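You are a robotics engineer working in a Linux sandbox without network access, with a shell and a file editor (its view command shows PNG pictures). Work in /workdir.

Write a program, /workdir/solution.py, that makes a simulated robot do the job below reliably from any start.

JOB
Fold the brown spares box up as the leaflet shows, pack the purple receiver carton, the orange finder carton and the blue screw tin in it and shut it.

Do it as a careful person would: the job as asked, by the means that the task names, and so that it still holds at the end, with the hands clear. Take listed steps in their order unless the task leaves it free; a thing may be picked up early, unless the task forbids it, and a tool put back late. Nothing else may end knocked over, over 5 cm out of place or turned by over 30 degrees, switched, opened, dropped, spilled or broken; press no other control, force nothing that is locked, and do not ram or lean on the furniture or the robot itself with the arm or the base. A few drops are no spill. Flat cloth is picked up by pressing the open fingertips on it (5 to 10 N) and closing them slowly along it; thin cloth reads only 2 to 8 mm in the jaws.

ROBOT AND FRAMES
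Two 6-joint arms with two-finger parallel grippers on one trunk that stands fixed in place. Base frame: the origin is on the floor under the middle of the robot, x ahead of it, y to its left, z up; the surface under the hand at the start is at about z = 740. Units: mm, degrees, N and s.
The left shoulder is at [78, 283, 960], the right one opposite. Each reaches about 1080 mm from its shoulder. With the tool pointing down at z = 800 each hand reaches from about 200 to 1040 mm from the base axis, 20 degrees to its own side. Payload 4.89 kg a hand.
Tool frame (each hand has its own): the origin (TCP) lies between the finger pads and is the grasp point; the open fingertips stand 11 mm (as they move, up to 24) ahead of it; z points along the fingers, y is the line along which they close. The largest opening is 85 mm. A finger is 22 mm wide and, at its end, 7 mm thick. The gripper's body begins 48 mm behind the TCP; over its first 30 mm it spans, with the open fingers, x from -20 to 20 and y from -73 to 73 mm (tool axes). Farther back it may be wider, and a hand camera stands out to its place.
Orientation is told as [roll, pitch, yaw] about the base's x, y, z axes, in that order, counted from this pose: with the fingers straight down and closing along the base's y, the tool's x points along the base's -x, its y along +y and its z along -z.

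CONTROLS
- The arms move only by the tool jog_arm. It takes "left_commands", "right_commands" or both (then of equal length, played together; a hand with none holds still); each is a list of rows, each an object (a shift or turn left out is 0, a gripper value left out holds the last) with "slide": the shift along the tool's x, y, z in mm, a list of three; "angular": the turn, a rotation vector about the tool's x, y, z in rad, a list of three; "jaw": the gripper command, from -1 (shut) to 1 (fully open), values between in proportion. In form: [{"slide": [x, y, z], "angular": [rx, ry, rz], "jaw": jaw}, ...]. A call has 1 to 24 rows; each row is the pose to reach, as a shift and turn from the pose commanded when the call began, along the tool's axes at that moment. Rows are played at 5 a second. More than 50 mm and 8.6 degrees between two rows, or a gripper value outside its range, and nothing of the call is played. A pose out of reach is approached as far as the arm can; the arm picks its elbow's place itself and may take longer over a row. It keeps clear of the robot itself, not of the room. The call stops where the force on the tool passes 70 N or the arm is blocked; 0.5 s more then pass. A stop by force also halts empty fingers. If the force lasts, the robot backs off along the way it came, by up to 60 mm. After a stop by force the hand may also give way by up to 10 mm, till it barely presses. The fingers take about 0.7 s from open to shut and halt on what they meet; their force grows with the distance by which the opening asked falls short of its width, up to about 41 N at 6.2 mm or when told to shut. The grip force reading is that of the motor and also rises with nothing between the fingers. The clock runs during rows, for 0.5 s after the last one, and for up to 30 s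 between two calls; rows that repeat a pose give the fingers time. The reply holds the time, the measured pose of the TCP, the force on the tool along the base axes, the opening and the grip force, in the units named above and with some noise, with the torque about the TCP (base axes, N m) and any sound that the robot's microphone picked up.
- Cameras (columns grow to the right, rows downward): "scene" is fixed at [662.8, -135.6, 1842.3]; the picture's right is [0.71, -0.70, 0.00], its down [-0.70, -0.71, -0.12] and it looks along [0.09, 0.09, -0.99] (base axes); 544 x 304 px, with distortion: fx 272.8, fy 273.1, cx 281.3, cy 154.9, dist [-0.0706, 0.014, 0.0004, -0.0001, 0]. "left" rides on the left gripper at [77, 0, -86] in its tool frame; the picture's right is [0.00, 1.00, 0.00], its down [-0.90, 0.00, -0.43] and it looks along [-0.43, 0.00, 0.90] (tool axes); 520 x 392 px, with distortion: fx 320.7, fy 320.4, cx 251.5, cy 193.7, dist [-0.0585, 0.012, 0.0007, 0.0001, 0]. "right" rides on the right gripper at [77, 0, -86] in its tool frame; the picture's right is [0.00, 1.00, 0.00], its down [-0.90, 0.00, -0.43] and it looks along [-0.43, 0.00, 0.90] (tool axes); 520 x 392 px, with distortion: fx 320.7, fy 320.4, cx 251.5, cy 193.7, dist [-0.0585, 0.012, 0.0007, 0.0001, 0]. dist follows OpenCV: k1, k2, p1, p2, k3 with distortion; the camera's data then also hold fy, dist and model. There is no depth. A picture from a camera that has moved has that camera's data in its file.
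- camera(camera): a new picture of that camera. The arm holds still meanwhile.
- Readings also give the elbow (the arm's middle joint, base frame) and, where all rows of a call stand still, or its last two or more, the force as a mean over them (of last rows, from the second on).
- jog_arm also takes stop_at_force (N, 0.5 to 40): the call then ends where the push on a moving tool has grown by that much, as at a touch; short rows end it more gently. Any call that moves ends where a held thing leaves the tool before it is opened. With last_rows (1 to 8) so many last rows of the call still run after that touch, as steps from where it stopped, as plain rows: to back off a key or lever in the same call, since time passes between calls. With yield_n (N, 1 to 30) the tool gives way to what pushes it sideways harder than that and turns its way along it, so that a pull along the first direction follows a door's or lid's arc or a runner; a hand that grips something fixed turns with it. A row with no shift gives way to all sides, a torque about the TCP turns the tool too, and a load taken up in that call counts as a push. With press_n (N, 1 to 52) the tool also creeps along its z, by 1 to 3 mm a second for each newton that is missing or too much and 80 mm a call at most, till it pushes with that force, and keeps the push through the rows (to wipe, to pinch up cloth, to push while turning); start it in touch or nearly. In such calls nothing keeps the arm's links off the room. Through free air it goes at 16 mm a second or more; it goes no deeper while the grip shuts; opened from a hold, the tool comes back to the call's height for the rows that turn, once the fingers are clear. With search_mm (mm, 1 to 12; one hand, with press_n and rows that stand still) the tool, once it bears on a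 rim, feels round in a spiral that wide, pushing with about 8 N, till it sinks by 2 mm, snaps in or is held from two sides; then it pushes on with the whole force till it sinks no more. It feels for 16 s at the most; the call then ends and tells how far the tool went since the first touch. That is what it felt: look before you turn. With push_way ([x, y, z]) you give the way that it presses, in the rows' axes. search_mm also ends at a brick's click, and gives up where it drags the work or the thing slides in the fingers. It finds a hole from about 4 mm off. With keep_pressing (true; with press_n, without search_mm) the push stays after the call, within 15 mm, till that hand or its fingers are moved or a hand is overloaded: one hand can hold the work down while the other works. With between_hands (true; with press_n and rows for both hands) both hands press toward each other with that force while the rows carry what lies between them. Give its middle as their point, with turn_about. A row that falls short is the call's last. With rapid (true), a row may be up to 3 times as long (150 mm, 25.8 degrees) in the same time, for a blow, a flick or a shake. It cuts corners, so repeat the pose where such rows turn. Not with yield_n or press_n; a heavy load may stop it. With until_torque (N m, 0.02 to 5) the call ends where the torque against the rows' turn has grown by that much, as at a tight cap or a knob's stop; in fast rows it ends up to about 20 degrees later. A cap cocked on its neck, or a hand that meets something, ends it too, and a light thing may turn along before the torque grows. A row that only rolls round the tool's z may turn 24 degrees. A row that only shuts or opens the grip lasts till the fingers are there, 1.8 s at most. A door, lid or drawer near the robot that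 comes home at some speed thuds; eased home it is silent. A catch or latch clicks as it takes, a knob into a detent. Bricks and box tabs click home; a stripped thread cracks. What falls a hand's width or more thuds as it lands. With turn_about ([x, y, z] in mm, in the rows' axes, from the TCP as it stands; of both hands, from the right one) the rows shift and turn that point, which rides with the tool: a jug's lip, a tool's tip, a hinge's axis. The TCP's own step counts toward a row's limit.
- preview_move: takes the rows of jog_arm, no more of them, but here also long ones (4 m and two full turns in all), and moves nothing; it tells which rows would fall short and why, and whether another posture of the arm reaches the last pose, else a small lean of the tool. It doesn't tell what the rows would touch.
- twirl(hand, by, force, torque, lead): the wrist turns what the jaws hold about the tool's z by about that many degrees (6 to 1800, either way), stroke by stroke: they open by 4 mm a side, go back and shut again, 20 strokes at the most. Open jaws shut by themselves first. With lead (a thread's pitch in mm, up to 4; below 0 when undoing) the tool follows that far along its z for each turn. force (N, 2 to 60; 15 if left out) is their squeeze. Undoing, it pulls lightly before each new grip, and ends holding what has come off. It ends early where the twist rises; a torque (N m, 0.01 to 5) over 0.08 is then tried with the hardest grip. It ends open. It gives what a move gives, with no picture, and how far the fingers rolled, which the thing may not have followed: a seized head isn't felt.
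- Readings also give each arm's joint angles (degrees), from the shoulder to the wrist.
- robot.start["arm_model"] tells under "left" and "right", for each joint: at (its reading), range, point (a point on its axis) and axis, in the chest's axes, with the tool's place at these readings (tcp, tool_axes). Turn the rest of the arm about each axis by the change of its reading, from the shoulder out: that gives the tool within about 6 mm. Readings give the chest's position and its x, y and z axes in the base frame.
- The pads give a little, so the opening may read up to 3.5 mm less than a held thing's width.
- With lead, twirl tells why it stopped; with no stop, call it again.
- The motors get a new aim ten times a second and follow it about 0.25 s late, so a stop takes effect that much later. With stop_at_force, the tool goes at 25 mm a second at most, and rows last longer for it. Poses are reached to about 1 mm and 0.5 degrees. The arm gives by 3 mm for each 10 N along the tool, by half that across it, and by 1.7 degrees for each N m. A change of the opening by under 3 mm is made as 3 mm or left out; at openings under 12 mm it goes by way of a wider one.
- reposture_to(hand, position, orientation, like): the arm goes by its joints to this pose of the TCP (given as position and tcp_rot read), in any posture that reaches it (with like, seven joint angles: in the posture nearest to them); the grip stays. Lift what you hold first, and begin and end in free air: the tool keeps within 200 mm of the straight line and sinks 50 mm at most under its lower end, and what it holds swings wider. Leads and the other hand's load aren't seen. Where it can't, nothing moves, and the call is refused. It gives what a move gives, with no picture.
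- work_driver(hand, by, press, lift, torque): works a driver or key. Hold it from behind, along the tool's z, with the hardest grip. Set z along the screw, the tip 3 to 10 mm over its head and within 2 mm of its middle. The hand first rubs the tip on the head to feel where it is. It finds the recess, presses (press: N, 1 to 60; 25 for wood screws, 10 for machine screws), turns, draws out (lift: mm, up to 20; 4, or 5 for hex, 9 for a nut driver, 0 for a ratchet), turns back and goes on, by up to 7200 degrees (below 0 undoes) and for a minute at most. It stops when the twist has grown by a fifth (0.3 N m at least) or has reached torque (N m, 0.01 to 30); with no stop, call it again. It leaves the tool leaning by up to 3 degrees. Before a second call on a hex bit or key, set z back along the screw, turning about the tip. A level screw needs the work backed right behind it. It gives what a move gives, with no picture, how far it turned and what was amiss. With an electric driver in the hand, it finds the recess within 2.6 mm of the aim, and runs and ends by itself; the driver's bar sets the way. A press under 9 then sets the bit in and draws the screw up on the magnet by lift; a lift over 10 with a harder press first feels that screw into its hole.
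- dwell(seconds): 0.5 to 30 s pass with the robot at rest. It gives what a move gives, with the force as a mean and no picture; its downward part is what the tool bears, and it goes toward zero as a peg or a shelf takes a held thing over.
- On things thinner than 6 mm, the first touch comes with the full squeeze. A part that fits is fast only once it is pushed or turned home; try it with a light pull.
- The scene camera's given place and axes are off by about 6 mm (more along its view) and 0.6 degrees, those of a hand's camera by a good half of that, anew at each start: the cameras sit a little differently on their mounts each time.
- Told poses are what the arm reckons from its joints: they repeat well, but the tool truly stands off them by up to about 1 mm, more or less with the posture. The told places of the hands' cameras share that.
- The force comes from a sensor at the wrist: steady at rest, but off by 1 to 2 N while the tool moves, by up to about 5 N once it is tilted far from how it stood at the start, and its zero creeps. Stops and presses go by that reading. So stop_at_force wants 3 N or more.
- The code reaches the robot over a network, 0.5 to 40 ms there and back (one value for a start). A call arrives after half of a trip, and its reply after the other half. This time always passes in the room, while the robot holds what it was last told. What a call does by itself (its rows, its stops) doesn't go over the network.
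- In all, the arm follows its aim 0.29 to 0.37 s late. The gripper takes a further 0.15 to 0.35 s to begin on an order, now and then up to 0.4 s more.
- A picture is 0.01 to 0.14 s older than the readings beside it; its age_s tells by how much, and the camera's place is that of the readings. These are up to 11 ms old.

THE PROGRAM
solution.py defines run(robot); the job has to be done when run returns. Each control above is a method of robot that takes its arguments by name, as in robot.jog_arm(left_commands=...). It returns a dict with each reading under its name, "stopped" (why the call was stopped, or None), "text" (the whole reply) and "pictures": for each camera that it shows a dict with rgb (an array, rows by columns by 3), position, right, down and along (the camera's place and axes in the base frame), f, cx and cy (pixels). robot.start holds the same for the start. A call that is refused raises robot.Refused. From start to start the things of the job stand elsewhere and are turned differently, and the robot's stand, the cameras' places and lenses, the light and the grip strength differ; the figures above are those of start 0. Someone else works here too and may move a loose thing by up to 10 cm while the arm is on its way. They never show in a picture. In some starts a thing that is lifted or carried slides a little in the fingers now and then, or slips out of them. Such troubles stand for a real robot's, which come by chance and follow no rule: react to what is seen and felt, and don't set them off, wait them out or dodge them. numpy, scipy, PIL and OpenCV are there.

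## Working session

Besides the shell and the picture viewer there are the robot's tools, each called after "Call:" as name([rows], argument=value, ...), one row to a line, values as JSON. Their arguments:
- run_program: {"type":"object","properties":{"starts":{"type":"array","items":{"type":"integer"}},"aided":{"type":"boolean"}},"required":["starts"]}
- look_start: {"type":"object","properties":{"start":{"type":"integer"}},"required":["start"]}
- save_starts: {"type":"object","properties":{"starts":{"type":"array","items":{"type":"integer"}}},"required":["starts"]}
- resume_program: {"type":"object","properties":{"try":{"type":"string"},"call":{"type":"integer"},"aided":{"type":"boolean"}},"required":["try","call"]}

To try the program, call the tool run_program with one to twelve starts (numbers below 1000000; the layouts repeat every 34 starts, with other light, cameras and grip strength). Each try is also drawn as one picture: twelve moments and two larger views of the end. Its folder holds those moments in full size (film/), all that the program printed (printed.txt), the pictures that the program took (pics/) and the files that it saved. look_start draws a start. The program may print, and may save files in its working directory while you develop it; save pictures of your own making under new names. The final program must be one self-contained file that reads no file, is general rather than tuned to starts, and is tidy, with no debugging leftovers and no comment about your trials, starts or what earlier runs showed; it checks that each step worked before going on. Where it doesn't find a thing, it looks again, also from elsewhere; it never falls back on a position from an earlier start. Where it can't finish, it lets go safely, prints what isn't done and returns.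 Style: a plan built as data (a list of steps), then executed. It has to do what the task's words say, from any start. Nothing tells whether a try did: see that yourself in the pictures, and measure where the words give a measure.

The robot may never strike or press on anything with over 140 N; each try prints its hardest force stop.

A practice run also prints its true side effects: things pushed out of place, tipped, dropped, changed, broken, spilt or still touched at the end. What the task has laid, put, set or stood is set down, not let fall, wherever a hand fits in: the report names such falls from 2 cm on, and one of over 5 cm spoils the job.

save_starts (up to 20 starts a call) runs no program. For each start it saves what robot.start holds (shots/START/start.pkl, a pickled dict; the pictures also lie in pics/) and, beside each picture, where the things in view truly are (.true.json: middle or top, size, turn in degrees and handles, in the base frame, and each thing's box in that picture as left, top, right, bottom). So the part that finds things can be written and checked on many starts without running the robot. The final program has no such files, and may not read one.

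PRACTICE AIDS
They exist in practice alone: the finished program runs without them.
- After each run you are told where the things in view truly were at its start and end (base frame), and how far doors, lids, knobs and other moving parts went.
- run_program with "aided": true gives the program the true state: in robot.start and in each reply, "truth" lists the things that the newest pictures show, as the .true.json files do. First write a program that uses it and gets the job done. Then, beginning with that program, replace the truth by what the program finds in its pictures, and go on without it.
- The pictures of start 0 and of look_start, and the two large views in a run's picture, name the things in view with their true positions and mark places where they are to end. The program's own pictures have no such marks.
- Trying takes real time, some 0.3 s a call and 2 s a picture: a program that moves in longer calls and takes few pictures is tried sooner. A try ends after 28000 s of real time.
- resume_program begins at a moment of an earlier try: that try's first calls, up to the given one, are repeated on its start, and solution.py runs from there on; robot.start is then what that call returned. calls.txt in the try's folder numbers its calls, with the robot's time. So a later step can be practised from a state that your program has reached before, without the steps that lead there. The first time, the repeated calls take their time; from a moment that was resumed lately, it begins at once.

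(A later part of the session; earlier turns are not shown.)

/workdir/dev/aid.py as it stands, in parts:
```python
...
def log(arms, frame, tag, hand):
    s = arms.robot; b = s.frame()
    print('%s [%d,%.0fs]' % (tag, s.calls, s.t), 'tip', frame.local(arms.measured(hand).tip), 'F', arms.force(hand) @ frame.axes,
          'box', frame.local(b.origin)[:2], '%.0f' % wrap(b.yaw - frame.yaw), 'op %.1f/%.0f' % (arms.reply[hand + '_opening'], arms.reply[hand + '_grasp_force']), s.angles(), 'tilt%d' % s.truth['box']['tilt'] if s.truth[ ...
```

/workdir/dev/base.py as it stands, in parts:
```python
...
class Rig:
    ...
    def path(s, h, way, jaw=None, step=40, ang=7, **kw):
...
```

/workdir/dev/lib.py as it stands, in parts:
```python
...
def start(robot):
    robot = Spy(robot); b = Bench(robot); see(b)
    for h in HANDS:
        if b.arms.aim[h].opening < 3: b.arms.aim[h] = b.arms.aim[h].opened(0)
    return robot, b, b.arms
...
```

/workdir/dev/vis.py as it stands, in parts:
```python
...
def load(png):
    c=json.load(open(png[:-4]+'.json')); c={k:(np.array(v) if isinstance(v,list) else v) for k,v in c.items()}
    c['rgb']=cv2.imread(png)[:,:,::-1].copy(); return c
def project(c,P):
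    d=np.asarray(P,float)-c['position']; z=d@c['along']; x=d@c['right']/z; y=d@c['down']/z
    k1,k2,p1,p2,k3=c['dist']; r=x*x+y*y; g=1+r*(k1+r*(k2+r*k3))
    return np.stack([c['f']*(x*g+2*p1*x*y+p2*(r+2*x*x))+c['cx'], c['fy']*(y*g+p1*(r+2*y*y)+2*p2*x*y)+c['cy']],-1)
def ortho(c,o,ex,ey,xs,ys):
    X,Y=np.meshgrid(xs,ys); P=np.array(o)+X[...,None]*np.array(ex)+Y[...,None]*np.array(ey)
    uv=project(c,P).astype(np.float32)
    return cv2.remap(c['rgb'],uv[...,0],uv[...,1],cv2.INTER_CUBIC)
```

```bash
cd /workdir; cat dev/aid.py dev/lib.py dev/lib2.py dev/e3.py dev/e9.py dev/e10.py dev/mk.sh
```

```text
# ---- development only
np.set_printoptions(precision=1, suppress=True, linewidth=200)
SHORT = {'front wall': 'front', 'wall top': 'top', 'inner wall': 'inner', 'back wall': 'back', 'lid flap': 'flap',
         'right lid wing': 'right wing', 'left lid wing': 'left wing', '': 'box'}
class Spy:
    def __init__(s, robot):
        s._r = robot; s.truth = {}; s.t = 0; s.start = robot.start; s.note(robot.start); s.calls = 0; s.only = ()
    def note(s, r):
        s.t = r.get('time', s.t)
        for t in r.get('truth', []):
            n = t['name'].replace('brown spares box', '').strip()
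            s.truth[SHORT.get(n, n)] = dict(t, time=s.t)
        odd = [l for l in r.get('text', '').split('\n') if l and not l.startswith(('time', 'left_', 'right_', 'chest', 'left joints', 'right joints'))]
        if [l for l in odd if 'as much as was asked' not in l] and 'time' in r and r is not s.start: print('   !', [l[:130] for l in odd if 'pics/' not in l and 'as much as was asked' not in l][:3])
    def __getattr__(s, name):
        f = getattr(s._r, name)
        if not callable(f) or isinstance(f, type): return f
        def call(**kw):
            r = f(**kw); s.calls += 1; s.note(r); return r
        return call
    def frame(s):
        b = s.truth['box']; return standing(b['centre'][0], b['centre'][1], 740, b['yaw'])
    def folds(s):
        return {n: t['now'] for n, t in s.truth.items() if 'now' in t and n in PANELS}
    def angles(s):
        return ' '.join((''.join(w[0] for w in n.split()) if ' ' in n else n) + '=%.0f' % a for n, a in sorted(s.folds().items()) if abs(a) > 0.6 and 'ear' not in n * bool(s.only and 'ear' not in s.only) and (not s.only or any(k in n for k in s.only)))
def log(arms, frame, tag, hand):
    s = arms.robot; b = s.frame()
    print('%s [%d,%.0fs]' % (tag, s.calls, s.t), 'tip', frame.local(arms.measured(hand).tip), 'F', arms.force(hand) @ frame.axes,
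          'box', frame.local(b.origin)[:2], '%.0f' % wrap(b.yaw - frame.yaw), 'op %.1f/%.0f' % (arms.reply[hand + '_opening'], arms.reply[hand + '_grasp_force']), s.angles(), 'tilt%d' % s.truth['box']['tilt'] if s.truth['box']['tilt'] else '')
def see(b):
    b.box = b.robot.frame(); b.folds = b.robot.folds()
def do(b, hand, poses, tag, every=0, step=ROW_MM):
    P = [p.placed(b.box) for p in poses]
    for k in range(0, len(P), every or len(P)):
        b.arms.glide(hand, *P[k:k + (every or len(P))], step=step); log(b.arms, b.box, tag, hand)
def start(robot):
    robot = Spy(robot); b = Bench(robot); see(b)
    for h in HANDS:
        if b.arms.aim[h].opening < 3: b.arms.aim[h] = b.arms.aim[h].opened(0)
    return robot, b, b.arms
def table(b, hand, p):
    b.arms.glide(hand, p.placed(b.box).shifted(UP * 5)); print('table', b.arms.touch(hand, p.placed(b.box).shifted(UP * -3))); b.arms.glide(hand, p.placed(b.box))
def side(b, s, over, wait):
    name = NAMED_SIDE[s] + ' side'
    ways = [flap_stroke((s * SIDE_X, 0), s * EX, SIDE_H, over, 9, f, l) for l in (0, 12) for f in (1, -1)]
    hand, k = b.begin(ways, [(-s * x, y) for x in (25, 50) for y in (0, -40, 40)], [{name: 90}, {name: 140}]); see(b)
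    w = ways[k]; table(b, hand, w[1])
    do(b, hand, w[2:3], 'bite', step=5); do(b, hand, w[3:-2], 'lift'); do(b, hand, w[-2:], 'push', every=1)
    b.arms.wait(wait); log(b.arms, b.box, 'wait', hand)
    do(b, hand, w[-2:14:-2] + [w[15].shifted(s * EX * 20), w[15].shifted(s * EX * 20).at_height(HOVER)], 'back'); see(b)
def ear(b, s, e, over):
    name = NAMED_SIDE[s] + (' front ear' if e < 0 else ' back ear')
    ways = [ear_stroke(s, e, b.folds[NAMED_SIDE[s] + ' side'], over, x) for x in (EX, -EX, EY, -EY)]
    hand, k = b.begin(ways, [(-s * x, y) for x in (25, 50) for y in (0, -40, 40)], [{name: 90}, {name: 160}]); see(b)
    w = ways[k]
    do(b, hand, w[1:], name)
    do(b, hand, w[-2:6:-1] + [w[7].at_height(HOVER)], 'back'); see(b)
def wing(b, name, over, wait):
    if name == 'flap': crease, out, reach, spots = (0, FLAP_Y), EY, FLAP_END - FLAP_Y, [(x, y) for x in (0, -25, 25) for y in (150, 180)]
    else:
        s = 1 if name.startswith('right') else -1
        crease, out, reach, spots = (s * WING_X, 205), s * EX, 40, [(-s * x, y) for x in (20, 45) for y in (205, 170, 235)]
    ways = [flap_stroke(crease, out, reach, over, 9, f, l) for l in (0, 8) for f in (1, -1)]
    hand, k = b.begin(ways, spots, [{name: 90}, {name: 140}, {name: 170}]); see(b)
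    w = ways[k]; table(b, hand, w[1])
    do(b, hand, w[2:3], 'bite', step=5); do(b, hand, w[3:-1], 'lift'); do(b, hand, w[-1:], 'push', every=1)
    b.arms.wait(wait); log(b.arms, b.box, 'wait', hand)
    do(b, hand, w[-2:14:-2] + [w[15].shifted(out * 10), w[15].shifted(out * 10).at_height(HOVER)], 'back'); see(b)
def carry(b, s, to):
    ways = [[Pose(vec(s * SIDE_X, 0, z), leaning(f * EY), 36) for z in (HOVER, 22)] for f in (1, -1)]
    hand, k = b.begin(ways); see(b); w = ways[k]; a = b.arms
    a.glide(hand, w[1].placed(b.box)); a.play(hand, [w[1].opened(0).placed(b.box)] * 4)
    g = w[1].opened(0).placed(to)
    a.glide(hand, g, step=10)
    a.play(hand, [g.opened(30)] * 4); a.glide(hand, g.opened(30).at_height(740 + HOVER)); see(b)
def bite(b, hand, p, out, force):
    a = b.arms; P = p.placed(b.box); o = b.box.axes @ out
    a.glide(hand, P.shifted(UP * 5)); t = a.touch(hand, P.shifted(UP * -3), 3)
    a.glide(hand, P)
    t = a.touch(hand, P.shifted(-o * 14), 4, 2)
    for _ in range(6):
        f = a.force(hand) @ o
        if f > 0.8 * force: break
        a.play(hand, [a.aim[hand].shifted(-o * min(2.5, (force - f) / 3))] * 2)
    log(a, b.box, 'bite', hand)
    return b.box.local(a.aim[hand].tip) @ out - FINGER_HALF_WIDTH
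def wing(b, name, over, wait):
    if name == 'flap': crease, out, reach, spots = (0, FLAP_Y), EY, FLAP_END - FLAP_Y, [(x, y) for x in (0, -25, 25) for y in (150, 180)]
    else:
        s = 1 if name.startswith('right') else -1
        crease, out, reach, spots = (s * WING_X, 205), s * EX, 40, [(-s * x, y) for x in (20, 45) for y in (205, 170, 235)]
    ways = [flap_stroke(crease, out, reach, over, 8, f, l) for l in (0, 8) for f in (1, -1)]
    hand, k = b.begin(ways, spots, [{name: 90}, {name: 140}, {name: 170}]); see(b)
    w = ways[k]; e = bite(b, hand, w[1], out, 12); depth = reach + vec(*crease, 0) @ out - e; print('depth', depth)
    w = flap_stroke(crease, out, reach, over, depth, (1, -1)[k % 2], (0, 8)[k // 2])
    do(b, hand, w[3:7], 'lift'); do(b, hand, w[7:], 'lift')
    if wait: b.arms.wait(wait)
    do(b, hand, w[-2:14:-2] + [w[15].shifted(out * 30), w[15].shifted(out * 30).at_height(HOVER)], 'back'); see(b); assert b.folds[name] > 40
def corner(point, out, lean, facing=1):
    return Pose(point + 11 * (out * cosd(lean) - UP * sind(lean)), leaning(facing * out, out, lean))
def raising(s, lean, by, facing):
    grip = Pose(vec(s * WING_X, 205, 14), leaning(facing * EY, EY, lean), 30)
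    return [grip.shifted(-grip.axes[:, 2] * 70), grip] + [grip.opened(0).placed(panel_frames({'back': a})['back']) for a in np.linspace(0, by, 14)]
def on_lid(d, lid): return panel_frames({'back': 90, 'lid': lid})['lid'](vec(0, LID_Y + d, 0))
def on_flap(s, lid, flap): return panel_frames({'back': 90, 'lid': lid, 'flap': flap})['flap'](vec(0, FLAP_Y + s, 0))
def shutting(start, facing):
    poses = [corner(vec(0, WALL_Y + 225, 12), EY, 0, facing)] + [corner(vec(0, WALL_Y + 193 * cosd(a) + 1.5, 193 * sind(a) - 30), EY, 0, facing) for a in np.linspace(14, 90, 8)]
    poses += [corner(on_lid(113, a), EY, max(0, a - 20) * 0.4, facing) for a in range(5, 71, 5)]
    return [poses[0].shifted(UP * 110)] + poses
def run(robot):
    robot, b, a = start(robot)
    ways = [front_stroke(3.0, f) for f in (1, -1)]
    hand, k = b.begin(ways, [(0, 45), (0, 30)]); see(b)
    w = ways[k]; table(b, hand, w[1])
    do(b, hand, w[2:3], 'bite', step=5); do(b, hand, w[3:33], 'lift'); do(b, hand, w[33:], 'bend', every=2)
    a.wait(10); log(b.arms, b.box, 'wait', hand)
    do(b, hand, [w[-1].shifted(vec(0, -5, 20)), w[-1].shifted(vec(0, -35, 50)), w[-1].shifted(vec(0, -60, 70))], 'back', step=10); see(b)
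    ways = [rolling_stroke(b.folds['front'], f) for f in (1, -1)]
    hand, k = b.begin(ways, [(0, 45), (0, 30)]); see(b)
    w = ways[k]
    do(b, hand, w[1:8], 'up')
    for j in range(8, len(w), 3):
        do(b, hand, w[j:j + 3], 'roll')
    e = Pose(vec(0, -73, 18), leaning(w[-1].axes[:, 0]), 0)
    do(b, hand, [e] * 5, 'pinch'); print(a.reply[hand + '_opening'], a.reply[hand + '_grasp_force'])
    do(b, hand, [e.opened(30)] * 5, 'open')
    do(b, hand, [e.opened(30).at_height(140)], 'off')
    robot.camera(camera=hand)
    b.let_go(); log(a, b.box, 'end', hand)
def run(robot):
    robot, b, a = start(robot); robot.only = ('lid', 'back', 'wing', 'flap')
    for h in HANDS: a.lift_off(h, 30); a.lift_off(h, 30)
    robot.camera(camera='scene'); see(b)
    carry(b, 1, standing(765, 38, 740, 178))
    wing(b, 'right wing', 165, 6); wing(b, 'flap', 112, 0)
    opts = [(s, lean, by, f) for by, lean in ((88, 40), (88, 30), (75, 25), (60, 10)) for s in (1, -1) for f in (1, -1)]
    ways = [raising(*o) for o in opts]
    hand, k = b.begin(ways, [(x, -73) for x in (0, -30, 30)], [{}, {'back': 90, 'lid': 10}], 20); see(b); print(opts[k], hand)
    w = ways[k]
    a.glide(hand, w[1].placed(b.box)); a.play(hand, [w[2].placed(b.box)] * 4)
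    do(b, hand, w[3:], 'lift')
    do(b, hand, w[-2:-7:-1], 'back'); p = w[-6].opened(30); a.play(hand, [p.placed(b.box)] * 4); do(b, hand, [p.shifted(-p.axes[:, 2] * 70)], 'off')
    robot.camera(camera='scene'); see(b); print('RESUME HERE', robot.calls)
    s = shutting(b.folds['back'], 1); print('spin', a.posture(hand, s[0].placed(b.box)).spin, a.posture(hand, s[-1].placed(b.box)).spin)
    b.travel(hand, s[0].placed(b.box))
    do(b, hand, s[1:19], 'over')
    h = OTHER[hand]; b.holding = None
    a.lift_off(h, 12); P = a.aim[h]; a.glide(h, P.shifted(b.box.axes @ vec(0, -10, 5)), P.shifted(b.box.axes @ vec(0, -60, 30)), step=10)
    do(b, hand, s[19:], 'down'); print('RESUME2', robot.calls)
    tuck(b, hand, h)
def tuck(b, hand, h):
    a = b.arms; robot = b.robot
    f = b.folds['flap']
    t = [corner(on_flap(22, l, p) + EY * push, -EY, lean) for l, p, lean, push in ((71, f, 30, 0), (70, 70, 25, 1), (70, 85, 20, 2), (70, 100, 15, 3), (72, 104, 12, 4), (75, 104, 10, 4), (78.5, 101, 10, 4))]
    print('spin', a.posture(h, t[0].placed(b.box)).spin)
    p = t[0].shifted(vec(0, -40, 45)).placed(b.box)
    a.glide(h, *a.swing(h, a.aim[h], p)); robot.camera(camera=h)
    do(b, h, t[:1], 'take', step=15)
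    stop = corner(vec(0, 78, 38), EY, 20)
    do(b, hand, [corner(on_lid(113, 70) + vec(0, 8, 20), EY, 20), stop.shifted(vec(0, 14, 50)), stop.shifted(vec(0, 14, 0))], 'behind')
    do(b, hand, [stop], 'stop', step=5)
    do(b, h, t[1:], 'tuck', every=1, step=5); robot.camera(camera=h)
    do(b, h, [t[-1].shifted(vec(0, -14, 2)), t[-1].shifted(vec(0, -20, 45))], 'free', step=8)
    a.wait(3); log(a, b.box, 'wait', h)
    do(b, h, [Pose(vec(0, -45, 100), t[-1].axes), Pose(vec(0, -45, 53), t[-1].axes)], 'flush', step=10)
    a.press(h, 10); log(a, b.box, 'press', h); a.wait(10)
    a.lift_off(h, 15); a.lift_off(h, 60); log(a, b.box, 'off', h)
    do(b, hand, [stop.shifted(vec(0, 20, 0)), stop.shifted(vec(0, 40, 100))], 'clear', step=10)
    a.wait(20); log(a, b.box, 'wait', hand); robot.camera(camera=h)
def run(robot):
    robot, b, a = start(robot); robot.only = ('lid', 'back', 'wing', 'flap')
    hand = 'right'; robot.camera(camera='scene'); see(b); b.holding = 'left', a.aim['left'], None
    s = shutting(b.folds['back'], 1); print('spin', a.posture(hand, s[0].placed(b.box)).spin, a.posture(hand, s[-1].placed(b.box)).spin)
    b.travel(hand, s[0].placed(b.box))
    do(b, hand, s[1:19], 'over', every=4); assert robot.folds()['lid'] > 30
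    h = OTHER[hand]; b.holding = None
    a.lift_off(h, 12); P = a.aim[h]; a.glide(h, P.shifted(b.box.axes @ vec(0, -10, 5)), P.shifted(b.box.axes @ vec(0, -60, 30)), step=10)
    do(b, hand, s[19:], 'down'); print('RESUME2', robot.calls)
    tuck(b, hand, h)
def tuck(b, hand, h):
    a = b.arms; robot = b.robot
    f = b.folds['flap']
    t = [corner(on_flap(22, l, p) + EY * push, -EY, lean) for l, p, lean, push in ((71, f, 30, 0), (70, 70, 25, 1), (70, 85, 20, 2), (70, 100, 15, 3), (72, 104, 12, 4), (75, 104, 10, 4), (78.5, 101, 10, 4))]
    print('spin', a.posture(h, t[0].placed(b.box)).spin)
    p = t[0].shifted(vec(0, -40, 45)).placed(b.box)
    a.glide(h, *a.swing(h, a.aim[h], p)); robot.camera(camera=h)
    do(b, h, t[:1], 'take', step=15)
    stop = corner(vec(0, 78, 38), EY, 20)
    do(b, hand, [corner(on_lid(113, 70) + vec(0, 8, 20), EY, 20), stop.shifted(vec(0, 14, 50)), stop.shifted(vec(0, 14, 0))], 'behind')
    do(b, hand, [stop], 'stop', step=5)
    do(b, h, t[1:], 'tuck', every=1, step=5); robot.camera(camera=h)
    do(b, h, [t[-1].shifted(vec(0, -14, 2)), t[-1].shifted(vec(0, -20, 45))], 'free', step=8)
    a.wait(3); log(a, b.box, 'wait', h)
    do(b, h, [Pose(vec(0, -45, 100), t[-1].axes), Pose(vec(0, -45, 53), t[-1].axes)], 'flush', step=10)
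    a.press(h, 10); log(a, b.box, 'press', h); a.wait(10)
    a.lift_off(h, 15); a.lift_off(h, 60); log(a, b.box, 'off', h)
    do(b, hand, [stop.shifted(vec(0, 20, 0)), stop.shifted(vec(0, 40, 100))], 'clear', step=10)
    a.wait(20); log(a, b.box, 'wait', hand); robot.camera(camera=h)
#!/bin/bash
# usage: dev/mk.sh experiment.py
cd /workdir; cat src/*.py dev/aid.py "$@" > solution.py; python -m py_compile solution.py && wc -l solution.py
```

View /workdir/runs/004_start3/pics/003_left.png

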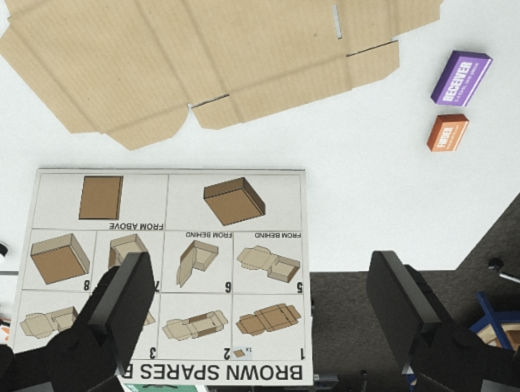

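```bash
cd /workdir; cat dev/vis.py dev/mont.py showtrue.py; python showtrue.py 0; ls runs/040_start19 runs/040_start19/pics; python dev/mont.py /tmp/m.png 3 1 shots/{0,2,5,7,19,29}/pics/000_scene.png
```

```text
import json, numpy as np, cv2
def load(png):
    c=json.load(open(png[:-4]+'.json')); c={k:(np.array(v) if isinstance(v,list) else v) for k,v in c.items()}
    c['rgb']=cv2.imread(png)[:,:,::-1].copy(); return c
def project(c,P):
    d=np.asarray(P,float)-c['position']; z=d@c['along']; x=d@c['right']/z; y=d@c['down']/z
    k1,k2,p1,p2,k3=c['dist']; r=x*x+y*y; g=1+r*(k1+r*(k2+r*k3))
    return np.stack([c['f']*(x*g+2*p1*x*y+p2*(r+2*x*x))+c['cx'], c['fy']*(y*g+p1*(r+2*y*y)+2*p2*x*y)+c['cy']],-1)
def ortho(c,o,ex,ey,xs,ys):
    X,Y=np.meshgrid(xs,ys); P=np.array(o)+X[...,None]*np.array(ex)+Y[...,None]*np.array(ey)
    uv=project(c,P).astype(np.float32)
    return cv2.remap(c['rgb'],uv[...,0],uv[...,1],cv2.INTER_CUBIC)
import sys
from PIL import Image, ImageDraw
import os
out=sys.argv[1]; cols=int(sys.argv[2]); sc=float(sys.argv[3]); fs=sys.argv[4:]
ims=[Image.open(f).convert('RGB') for f in fs]
ims=[i.resize((int(i.width*sc),int(i.height*sc)),Image.LANCZOS) for i in ims]
w=max(i.width for i in ims);h=max(i.height for i in ims)
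W=Image.new('RGB',(w*cols,h*((len(ims)+cols-1)//cols)))
for k,(i,f) in enumerate(zip(ims,fs)):
    ImageDraw.Draw(i).text((3,3),os.path.basename(f),fill=(255,0,255)); W.paste(i,((k%cols)*w,(k//cols)*h))
W.save(out)
import json,sys,glob
s=sys.argv[1]
seen={}
for f in sorted(glob.glob(f'shots/{s}/pics/*.true.json')):
    for t in json.load(open(f))['things']:
        seen.setdefault(t['name'],t)
for n,t in sorted(seen.items()):
    t=dict(t);t.pop('box',None);t.pop('name');print(n,t)
blue screw tin {'centre': [884.0, -406.0, 749.0], 'size': [48.0, 48.0, 18.0], 'yaw': -162.0, 'tilt': 0, 'foot_top_z': [740.0, 758.0]}
brown spares box {'centre': [829.0, 79.0, 741.0], 'size': [173.0, 153.0, 3.0], 'yaw': 136.0, 'tilt': 0, 'foot_top_z': [740.0, 743.0]}
brown spares box back wall {'centre': [759.0, 6.0, 741.0], 'moves': 'turns', 'axis': [-0.72, 0.69, 0.0], 'pivot': [776.0, 24.0, 741.0], 'now': -0.0, 'shut_open': [90.0, 0.0]}
brown spares box front wall {'centre': [899.0, 151.0, 741.0], 'moves': 'turns', 'axis': [0.72, -0.69, 0.0], 'pivot': [882.0, 134.0, 741.0], 'now': -0.0, 'shut_open': [90.0, 0.0]}
brown spares box inside {'top': [828.0, 78.0, 743.0], 'size': [146.0, 116.0], 'yaw': 136.0}
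brown spares box left back ear {'centre': [839.0, -70.0, 741.0], 'handles': [[817.0, -78.0, 741.0]], 'moves': 'turns', 'axis': [-0.72, 0.69, 0.0], 'pivot': [858.0, -51.0, 741.0], 'now': 0.0, 'shut_open': [90.0, 0.0]}
brown spares box left lid wing {'centre': [763.0, -134.0, 741.0], 'handles': [[765.0, -152.0, 741.0]], 'moves': 'turns', 'axis': [-0.69, -0.72, 0.0], 'pivot': [751.0, -119.0, 741.0], 'now': 0.0, 'shut_open': [90.0, 0.0]}
brown spares box lid {'centre': [692.0, -62.0, 741.0], 'moves': 'turns', 'axis': [-0.72, 0.69, 0.0], 'pivot': [742.0, -11.0, 741.0], 'now': 0.0, 'shut_open': [90.0, 0.0]}
brown spares box lid flap {'centre': [629.0, -128.0, 741.0], 'handles': [[621.0, -137.0, 741.0]], 'moves': 'turns', 'axis': [-0.72, 0.69, 0.0], 'pivot': [643.0, -114.0, 741.0], 'now': 0.0, 'shut_open': [90.0, 0.0]}
brown spares box right back ear {'centre': [680.0, 83.0, 741.0], 'handles': [[668.0, 66.0, 741.0]], 'moves': 'turns', 'axis': [-0.72, 0.69, 0.0], 'pivot': [698.0, 103.0, 741.0], 'now': 0.0, 'shut_open': [90.0, 0.0]}
brown spares box right front ear {'centre': [820.0, 229.0, 741.0], 'handles': [[839.0, 243.0, 741.0]], 'moves': 'turns', 'axis': [0.72, -0.69, 0.0], 'pivot': [799.0, 209.0, 741.0], 'now': -0.0, 'shut_open': [90.0, 0.0]}
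brown spares box right lid wing {'centre': [618.0, 5.0, 741.0], 'handles': [[601.0, 7.0, 741.0]], 'moves': 'turns', 'axis': [0.69, 0.72, 0.0], 'pivot': [633.0, -6.0, 741.0], 'now': 0.0, 'shut_open': [90.0, 0.0]}
brown spares box right side {'centre': [749.0, 156.0, 741.0], 'moves': 'turns', 'axis': [0.69, 0.72, 0.0], 'pivot': [766.0, 139.0, 741.0], 'now': 0.0, 'shut_open': [90.0, 0.0]}
brown spares box wall top {'centre': [918.0, 171.0, 741.0], 'moves': 'turns', 'axis': [0.72, -0.69, 0.0], 'pivot': [915.0, 169.0, 741.0], 'now': -0.0, 'shut_open': [90.0, 0.0]}
orange finder carton {'centre': [818.0, 426.0, 749.0], 'size': [50.0, 36.0, 19.0], 'yaw': 70.0, 'tilt': 0, 'foot_top_z': [740.0, 759.0]}
purple receiver carton {'centre': [766.0, 338.0, 749.0], 'size': [62.0, 42.0, 18.0], 'yaw': -171.0, 'tilt': 0, 'foot_top_z': [740.0, 758.0]}
runs/040_start19:
calls.txt
film
film.png
pics
printed.txt
solution.py

runs/040_start19/pics:
250_scene.json
250_scene.png
261_left.json
261_left.png
272_left.json
272_left.png
283_left.json
283_left.png
```

View /tmp/m.png

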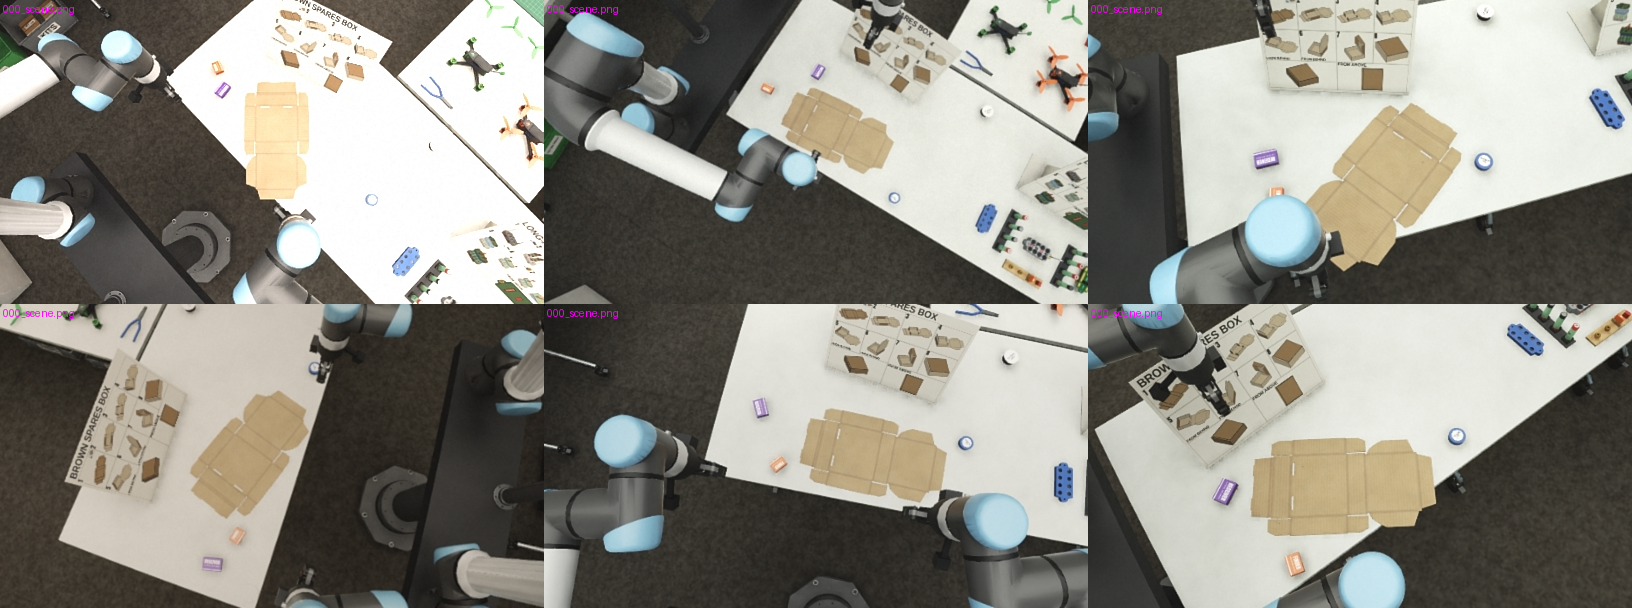

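```bash
cd /workdir; ls runs/0*/pics/*_{left,right}.png | tr '\n' ' '; cat runs/040_start19/pics/261_left.json; python - <<'E'
import pickle
s=pickle.load(open('shots/0/start.pkl','rb'))
print(s.keys()); print({k:(v if k!='rgb' else v.shape) for k,v in s['pictures']['left'].items()})
E
```

```text
runs/003_start3/pics/000_left.png runs/003_start3/pics/000_right.png runs/004_start3/pics/000_left.png runs/004_start3/pics/000_right.png runs/004_start3/pics/003_left.png runs/004_start3/pics/006_left.png runs/004_start3/pics/008_left.png runs/004_start3/pics/010_left.png runs/004_start3/pics/012_left.png runs/004_start3/pics/014_left.png runs/004_start3/pics/017_left.png runs/004_start3/pics/019_left.png runs/004_start3/pics/021_left.png runs/004_start3/pics/025_left.png runs/004_start3/pics/027_left.png runs/004_start3/pics/029_left.png runs/004_start3/pics/031_left.png runs/005_start29/pics/000_left.png runs/005_start29/pics/000_right.png runs/005_start29/pics/006_right.png runs/005_start29/pics/009_right.png runs/005_start29/pics/011_right.png runs/005_start29/pics/013_right.png runs/005_start29/pics/015_right.png runs/005_start29/pics/017_right.png runs/005_start29/pics/020_right.png runs/005_start29/pics/022_right.png runs/006_start19/pics/000_left.png runs/006_start19/pics/000_right.png runs/006_start19/pics/003_right.png runs/006_start19/pics/006_right.png runs/006_start19/pics/008_right.png runs/006_start19/pics/010_right.png runs/006_start19/pics/012_right.png runs/006_start19/pics/015_right.png runs/006_start19/pics/017_right.png runs/006_start19/pics/022_right.png runs/006_start19/pics/025_right.png runs/006_start19/pics/028_right.png runs/006_start19/pics/032_right.png runs/007_start19/pics/000_left.png runs/007_start19/pics/000_right.png runs/007_start19/pics/024_right.png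 runs/007_start19/pics/039_right.png runs/008_start19/pics/000_left.png runs/008_start19/pics/000_right.png runs/008_start19/pics/022_right.png runs/008_start19/pics/037_right.png runs/009_start19/pics/000_left.png runs/009_start19/pics/000_right.png runs/009_start19/pics/022_right.png runs/009_start19/pics/036_right.png runs/010_start19/pics/000_left.png runs/010_start19/pics/000_right.png runs/010_start19/pics/014_right.png runs/011_start19/pics/000_left.png runs/011_start19/pics/000_right.png runs/011_start19/pics/031_right.png runs/012_start19/pics/000_left.png runs/012_start19/pics/000_right.png runs/012_start19/pics/040_right.png runs/013_start19/pics/000_left.png runs/013_start19/pics/000_right.png runs/014_start19/pics/000_left.png runs/014_start19/pics/000_right.png runs/014_start19/pics/051_right.png runs/015_start19/pics/000_left.png runs/015_start19/pics/000_right.png runs/015_start19/pics/047_right.png runs/017_start19/pics/000_left.png runs/017_start19/pics/000_right.png runs/018_start19/pics/000_left.png runs/018_start19/pics/000_right.png runs/019_start19/pics/120_left.png runs/019_start19/pics/128_left.png runs/019_start19/pics/129_right.png runs/021_start19/pics/116_left.png runs/021_start19/pics/123_left.png runs/021_start19/pics/124_right.png runs/024_start19/pics/123_left.png runs/024_start19/pics/130_left.png runs/024_start19/pics/131_right.png runs/024_start19/pics/135_left.png runs/025_start19/pics/142_left.png runs/027_start19/pics/130_left.png runs/028_start19/pics/139_left.png runs/034_start19/pics/276_left.png runs/034_start19/pics/282_left.png runs/037_start19/pics/268_left.png runs/037_start19/pics/274_left.png runs/040_start19/pics/261_left.png runs/040_start19/pics/272_left.png runs/040_start19/pics/283_left.png {"position": [780.3, 287.2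, 921.3], "right": [0.9986, -0.0515, -0.0015], "down": [-0.0276, -0.5616, 0.827], "along": [-0.0434, -0.8258, -0.5623], "f": 320.7, "cx": 251.5, "cy": 193.7, "fy": 320.4, "dist": [-0.0585, 0.012, 0.0007, 0.0001, 0], "model": "radial", "age_s": 0.021}dict_keys(['stopped', 'text', 'time', 'left_position', 'left_tcp_rot', 'left_wrist_force', 'left_wrist_torque', 'left_opening', 'left_grasp_force', 'left_joint angles', 'left_elbow', 'right_position', 'right_tcp_rot', 'right_wrist_force', 'right_wrist_torque', 'right_opening', 'right_grasp_force', 'right_joint angles', 'right_elbow', 'chest position', 'chest axes', 'pictures', 'arm_model'])
{'position': array([ 541.1,  356.8, 1076.6]), 'right': array([ 8.e-04,  1.e+00, -0.e+00]), 'down': array([ 9.028e-01, -7.000e-04,  4.302e-01]), 'along': array([ 4.302e-01, -3.000e-04, -9.028e-01]), 'f': 320.7, 'cx': 251.5, 'cy': 193.7, 'fy': 320.4, 'dist': array([-0.0585,  0.012 ,  0.0007,  0.0001,  0.    ]), 'model': 'radial', 'age_s': 0.033, 'rgb': (392, 520, 3)}
```

```bash
cd /workdir; python dev/mont.py /tmp/m.png 4 0.85 runs/019_start19/pics/120_left.png runs/019_start19/pics/128_left.png runs/019_start19/pics/129_right.png runs/024_start19/pics/135_left.png runs/028_start19/pics/139_left.png runs/007_start19/pics/024_right.png runs/011_start19/pics/031_right.png runs/014_start19/pics/051_right.png runs/040_start19/pics/2{61,72,83}_left.png runs/005_start29/pics/011_right.png
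```

```text
(no output)
```

View /tmp/m.png

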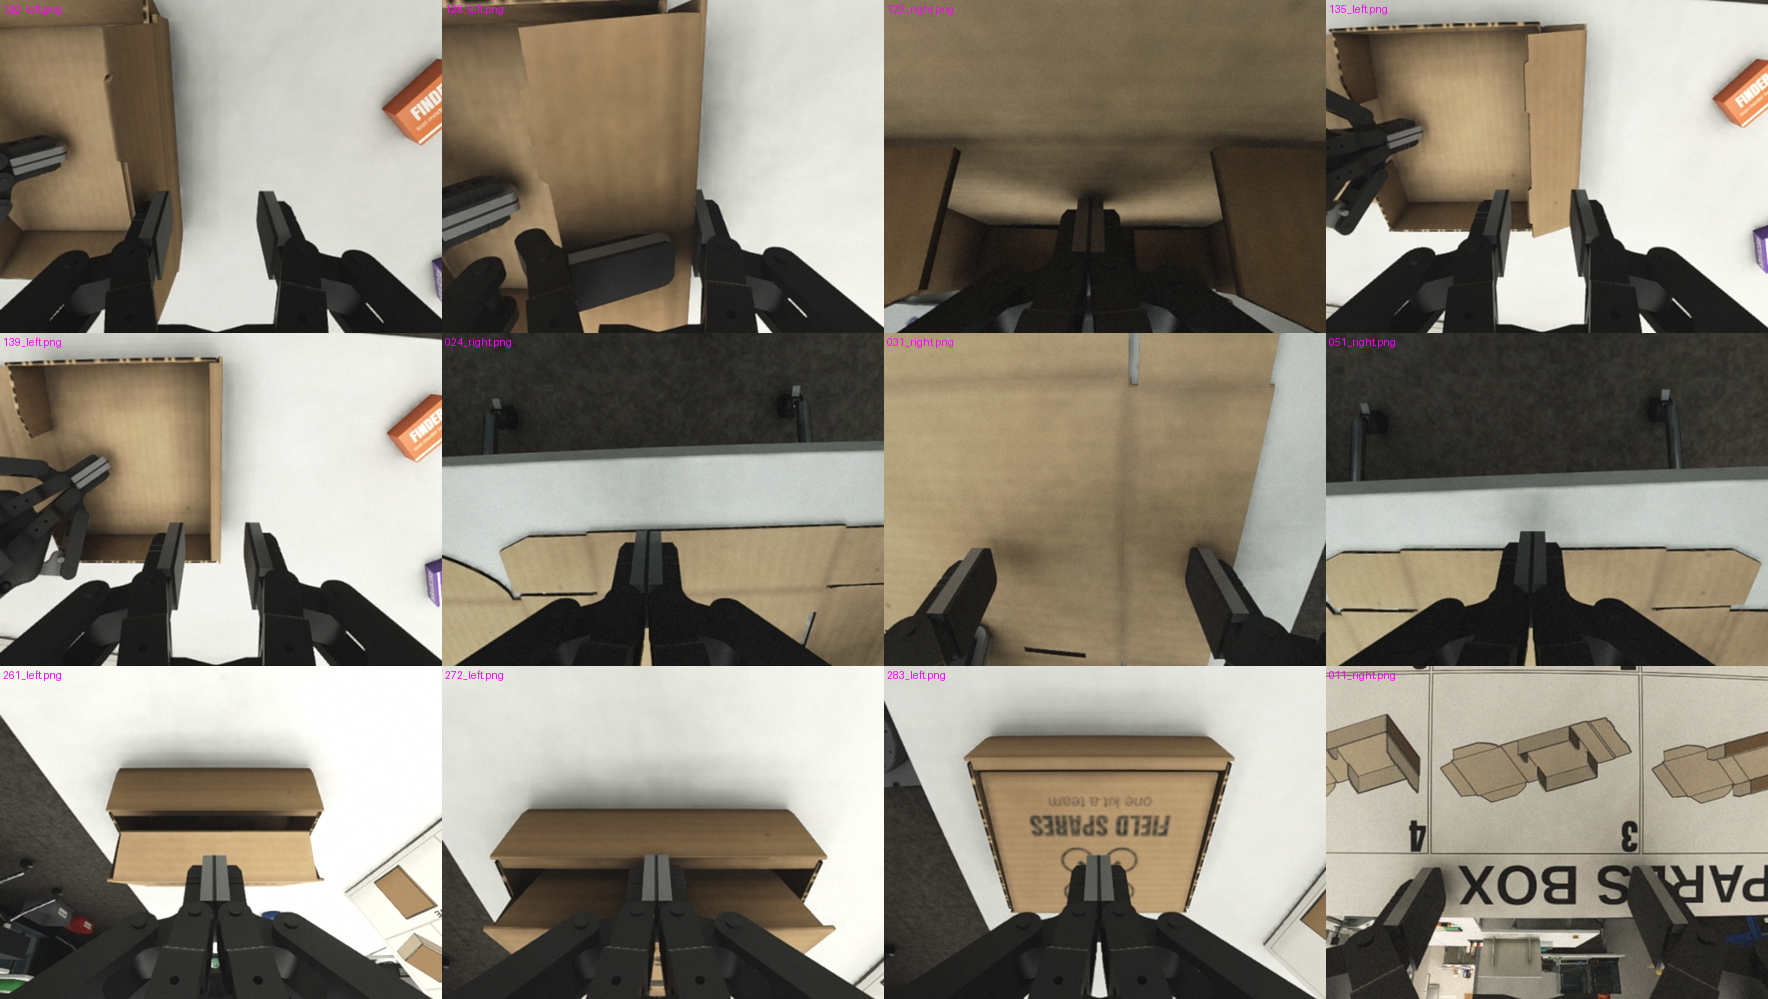

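```bash
cd /workdir; python - <<'E'
import cv2,sys
sys.path.insert(0,'dev')
from vis import *
c=load('shots/7/pics/000_scene.png')
im=cv2.resize(c['rgb'][30:220,50:210],None,fx=5,fy=5,interpolation=cv2.INTER_CUBIC)
im=np.clip(im*1.3,0,255).astype('uint8')
cv2.imwrite('/tmp/a.png',im[:,:,::-1]); print(c['position'],c['f'])
E
```

```text
[ 603.2  340.4 1856.6] 321.2
```

View /tmp/a.png

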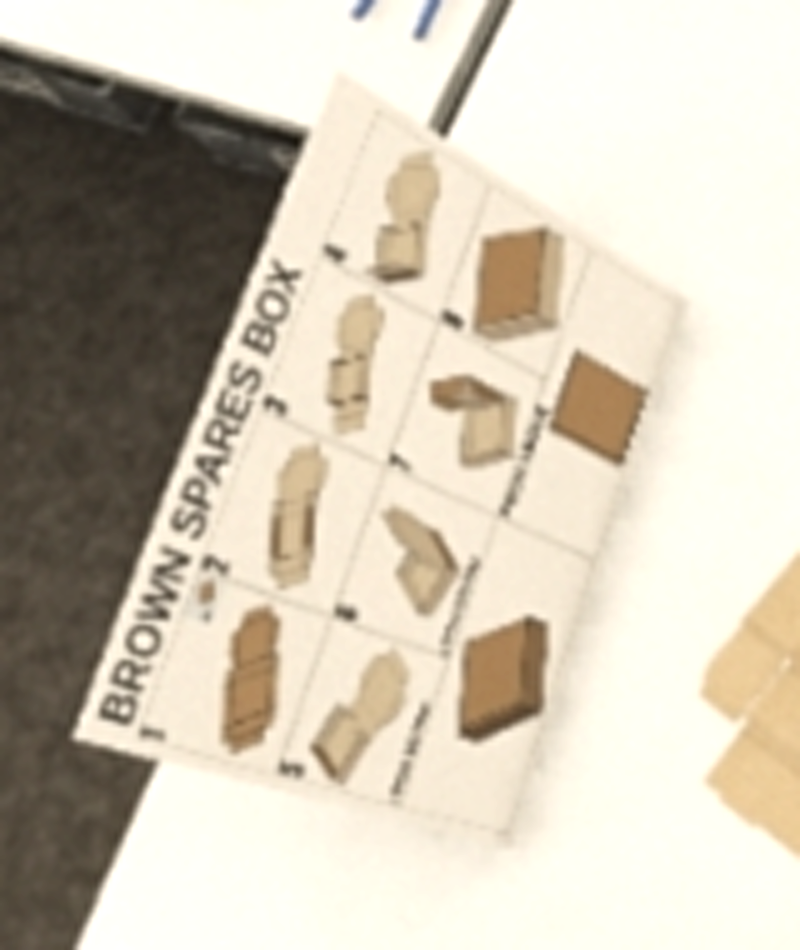

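```bash
cd /workdir; python - <<'E'
import cv2,sys
sys.path.insert(0,'dev')
from vis import *
from scipy.optimize import least_squares
c=load('shots/7/pics/000_scene.png')
px=(np.array([(73,738),(341,73),(688,303),(511,838)])+0.5)/5-0.5+[50,30]
def fr(p):
    a=np.radians(p[2]); ex=np.array([np.cos(a),np.sin(a),0]); ey=np.array([-np.sin(a),np.cos(a),0]); return np.array([p[0],p[1],740]),ex,ey
def cor(p):
    o,ex,ey=fr(p); w,d,h=p[3:]
    return np.array([o-ex*w/2+ey*d+[0,0,h],o+ex*w/2+ey*d+[0,0,h],o+ex*w/2+[0,0,3],o-ex*w/2+[0,0,3]])
r=least_squares(lambda p:np.r_[(project(c,cor(p))-px).ravel(),(p[3:]-[420,193,265])*0.01],[1000,100,-90,420,193,265]); print(r.x,r.fun.round(1))
o,ex,ey=fr(r.x); w,d,h=r.x[3:]; L=np.hypot(d,h); up=(ey*d+[0,0,h])/L
im=ortho(c,o,ex,up,np.arange(-220,220,.5),np.arange(L+10,-10,-.5)); cv2.imwrite('/tmp/a.png',np.clip(im*1.3,0,255).astype('uint8')[:,:,::-1])
f=im.astype(float)+1; warm=np.log(f[...,0]/f[...,2]); warm-=np.median(warm); m=(warm>0.13)&(f[...,0]>70)
n,lab,st,cen=cv2.connectedComponentsWithStats(m.astype('uint8'))
print(L)
for s,ce in zip(st[1:],cen[1:]):
    if s[4]>1500: print((ce[0]/2-220).round(), ((L+10-ce[1]/2)/L).round(3), (s[2:4]/2), s[4]/4, warm[int(ce[1]),int(ce[0])].round(2))
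E
```

```text
[1084.35609336  176.22356286  -85.10286262  419.14357225  148.9150386
  265.26894355] [ 0.7 -1.  -0.5 -0.2 -0.  -0.  -0.3  1.5 -0.  -0.4  0. ]
304.2093048126577
150.0 0.753 [85.5 39. ] 2100.25 0.19
-52.0 0.752 [82.5 37. ] 1901.25 0.2
51.0 0.751 [82.  35.5] 1674.25 0.18
-153.0 0.72 [88.  42.5] 2390.5 0.48
153.0 0.462 [89.5 72. ] 4289.5 0.54
56.0 0.44 [55.5 71.5] 2308.0 0.18
-47.0 0.45 [55.  60.5] 1801.75 0.2
-155.0 0.466 [84.5 49.5] 2262.25 0.2
-101.0 0.163 [92.  75.5] 4650.25 0.51
103.0 0.151 [62.5 71.5] 4266.25 0.53
```

View /tmp/a.png

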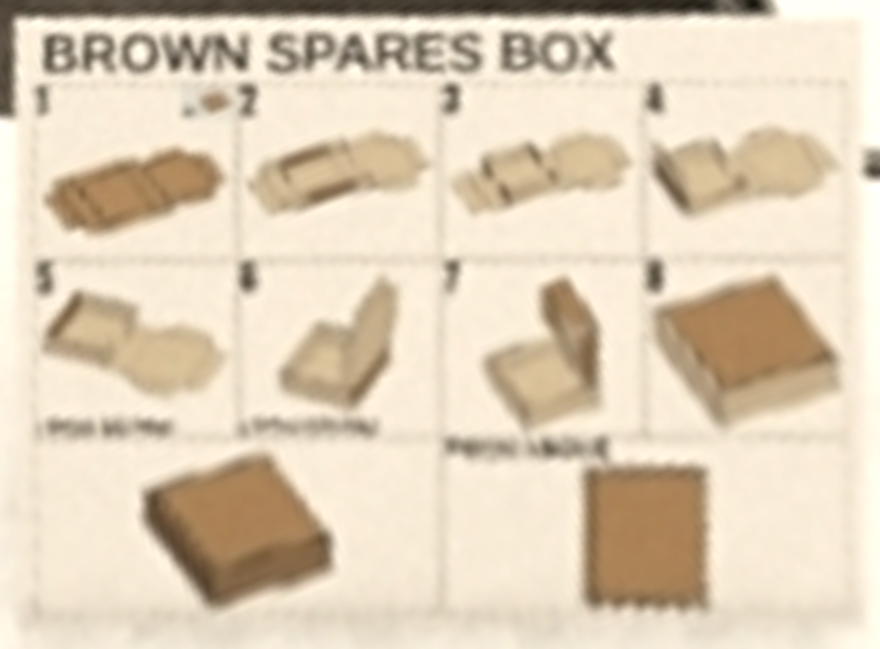

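```bash
cd /workdir; python - <<'E'
import cv2,sys,json
sys.path.insert(0,'dev')
from vis import *
np.set_printoptions(precision=2,suppress=True,linewidth=200)
for s in range(0,34,2):
  for cam in ('scene','left','right'):
    f=f'shots/{s}/pics/000_{cam}.png'; c=load(f); T={t['name']:t for t in json.load(open(f[:-4]+'.true.json'))['things']}
    rgb=c['rgb'].astype('f4')+6; d=rgb.min(2); w=np.median(rgb[d>=np.percentile(d,92)],0); t=rgb/w
    ch=np.dstack([t[...,0]-t[...,1],t[...,2]-t[...,1]]); out=''
    for n in ('brown spares box','purple receiver carton','orange finder carton','blue screw tin'):
        if n in T and 'box' in T[n]:
            l,tp,r,b=[int(v) for v in T[n]['box']]; v=ch[max(tp,0):b+1,max(l,0):r+1].reshape(-1,2)
            if not len(v): continue
            m=np.hypot(*v.T); k=v[m>=np.percentile(m,75 if n[1]!='r' else 50)]; k=np.median(k,0); out+=' %s %4.0f/%.2f'%(n[:3],np.degrees(np.arctan2(k[1],k[0])),np.hypot(*k))
    if cam=='scene' or (out and s<14): print(s,cam[0],w.round(),out)
E
```

```text
0 s [261. 261. 261.]  bro  -63/0.21 pur   57/0.31 ora  -43/0.24 blu  121/0.10
0 l [261. 261. 261.]  bro  -54/0.18 pur   60/0.27 ora  -28/0.28
0 r [235. 232. 228.]  bro  -59/0.17 blu  116/0.19
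2 s [242. 243. 234.]  bro  -57/0.17 pur   67/0.23 ora  -27/0.21 blu  114/0.13
2 l [197. 200. 194.]  bro  -57/0.18 blu  115/0.20
2 r [248. 250. 247.]  bro  -59/0.18 blu  117/0.27
4 s [250. 259. 259.]  bro  -64/0.18 pur   65/0.19 ora  -31/0.16 blu  121/0.15
4 l [253. 247. 236.]  bro  -63/0.18 pur   64/0.22 ora  -30/0.22
4 r [260. 260. 254.]  bro  -64/0.16 pur   65/0.14 blu  121/0.24
6 s [220. 219. 214.]  bro  -55/0.18 pur   68/0.24 ora  -29/0.30 blu  114/0.16
6 l [228. 233. 228.]  bro  -55/0.19 blu  115/0.27
6 r [230. 229. 224.]  bro  -59/0.18 blu  115/0.25
8 s [240. 236. 226.]  bro  -55/0.19 pur   64/0.24 ora  -25/0.27 blu  111/0.20
8 l [230. 231. 221.]  bro  -56/0.19 pur   65/0.18 ora  -24/0.28
8 r [239. 237. 225.]  bro  -55/0.19 blu  113/0.27
10 s [261. 261. 261.]  bro  -57/0.16 pur   69/0.25 ora  -32/0.24 blu  117/0.15
10 l [244. 243. 236.]  bro  -58/0.16 blu  117/0.29
10 r [260. 242. 231.]  bro  -61/0.17 blu  119/0.31
12 s [202. 204. 198.]  bro  -53/0.19 pur   65/0.27 ora  -26/0.24 blu  111/0.20
12 l [211. 220. 216.]  bro  -54/0.19 pur   66/0.30 ora  -24/0.30
12 r [229. 237. 237.]  bro  -53/0.19 blu  113/0.27
14 s [246. 253. 249.]  bro  -62/0.19 pur   63/0.26 ora  -31/0.28 blu  117/0.18
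16 s [243. 241. 233.]  bro  -60/0.18 pur   65/0.23 ora  -30/0.19 blu  114/0.21
18 s [225. 221. 209.]  bro  -59/0.20 pur   52/0.06 ora  -30/0.25 blu  112/0.12
20 s [240. 234. 227.]  bro  -59/0.19 pur   63/0.21 ora  -29/0.21 blu  111/0.16
22 s [250. 244. 235.]  bro  -60/0.17 pur   63/0.30 ora  -31/0.26 blu  117/0.13
24 s [249. 249. 244.]  bro  -61/0.17 pur   64/0.25 ora  -31/0.22 blu  116/0.20
26 s [260. 260. 251.]  bro  -61/0.19 pur   62/0.26 ora  -31/0.24 blu  117/0.12
28 s [238. 236. 232.]  bro  -56/0.19 pur   66/0.28 ora  -29/0.22 blu  113/0.21
30 s [256. 260. 255.]  bro  -60/0.18 pur   67/0.25 ora  -29/0.26 blu  115/0.13
32 s [253. 250. 247.]  bro  -59/0.17 pur   63/0.34 ora  -30/0.35 blu  117/0.16
```

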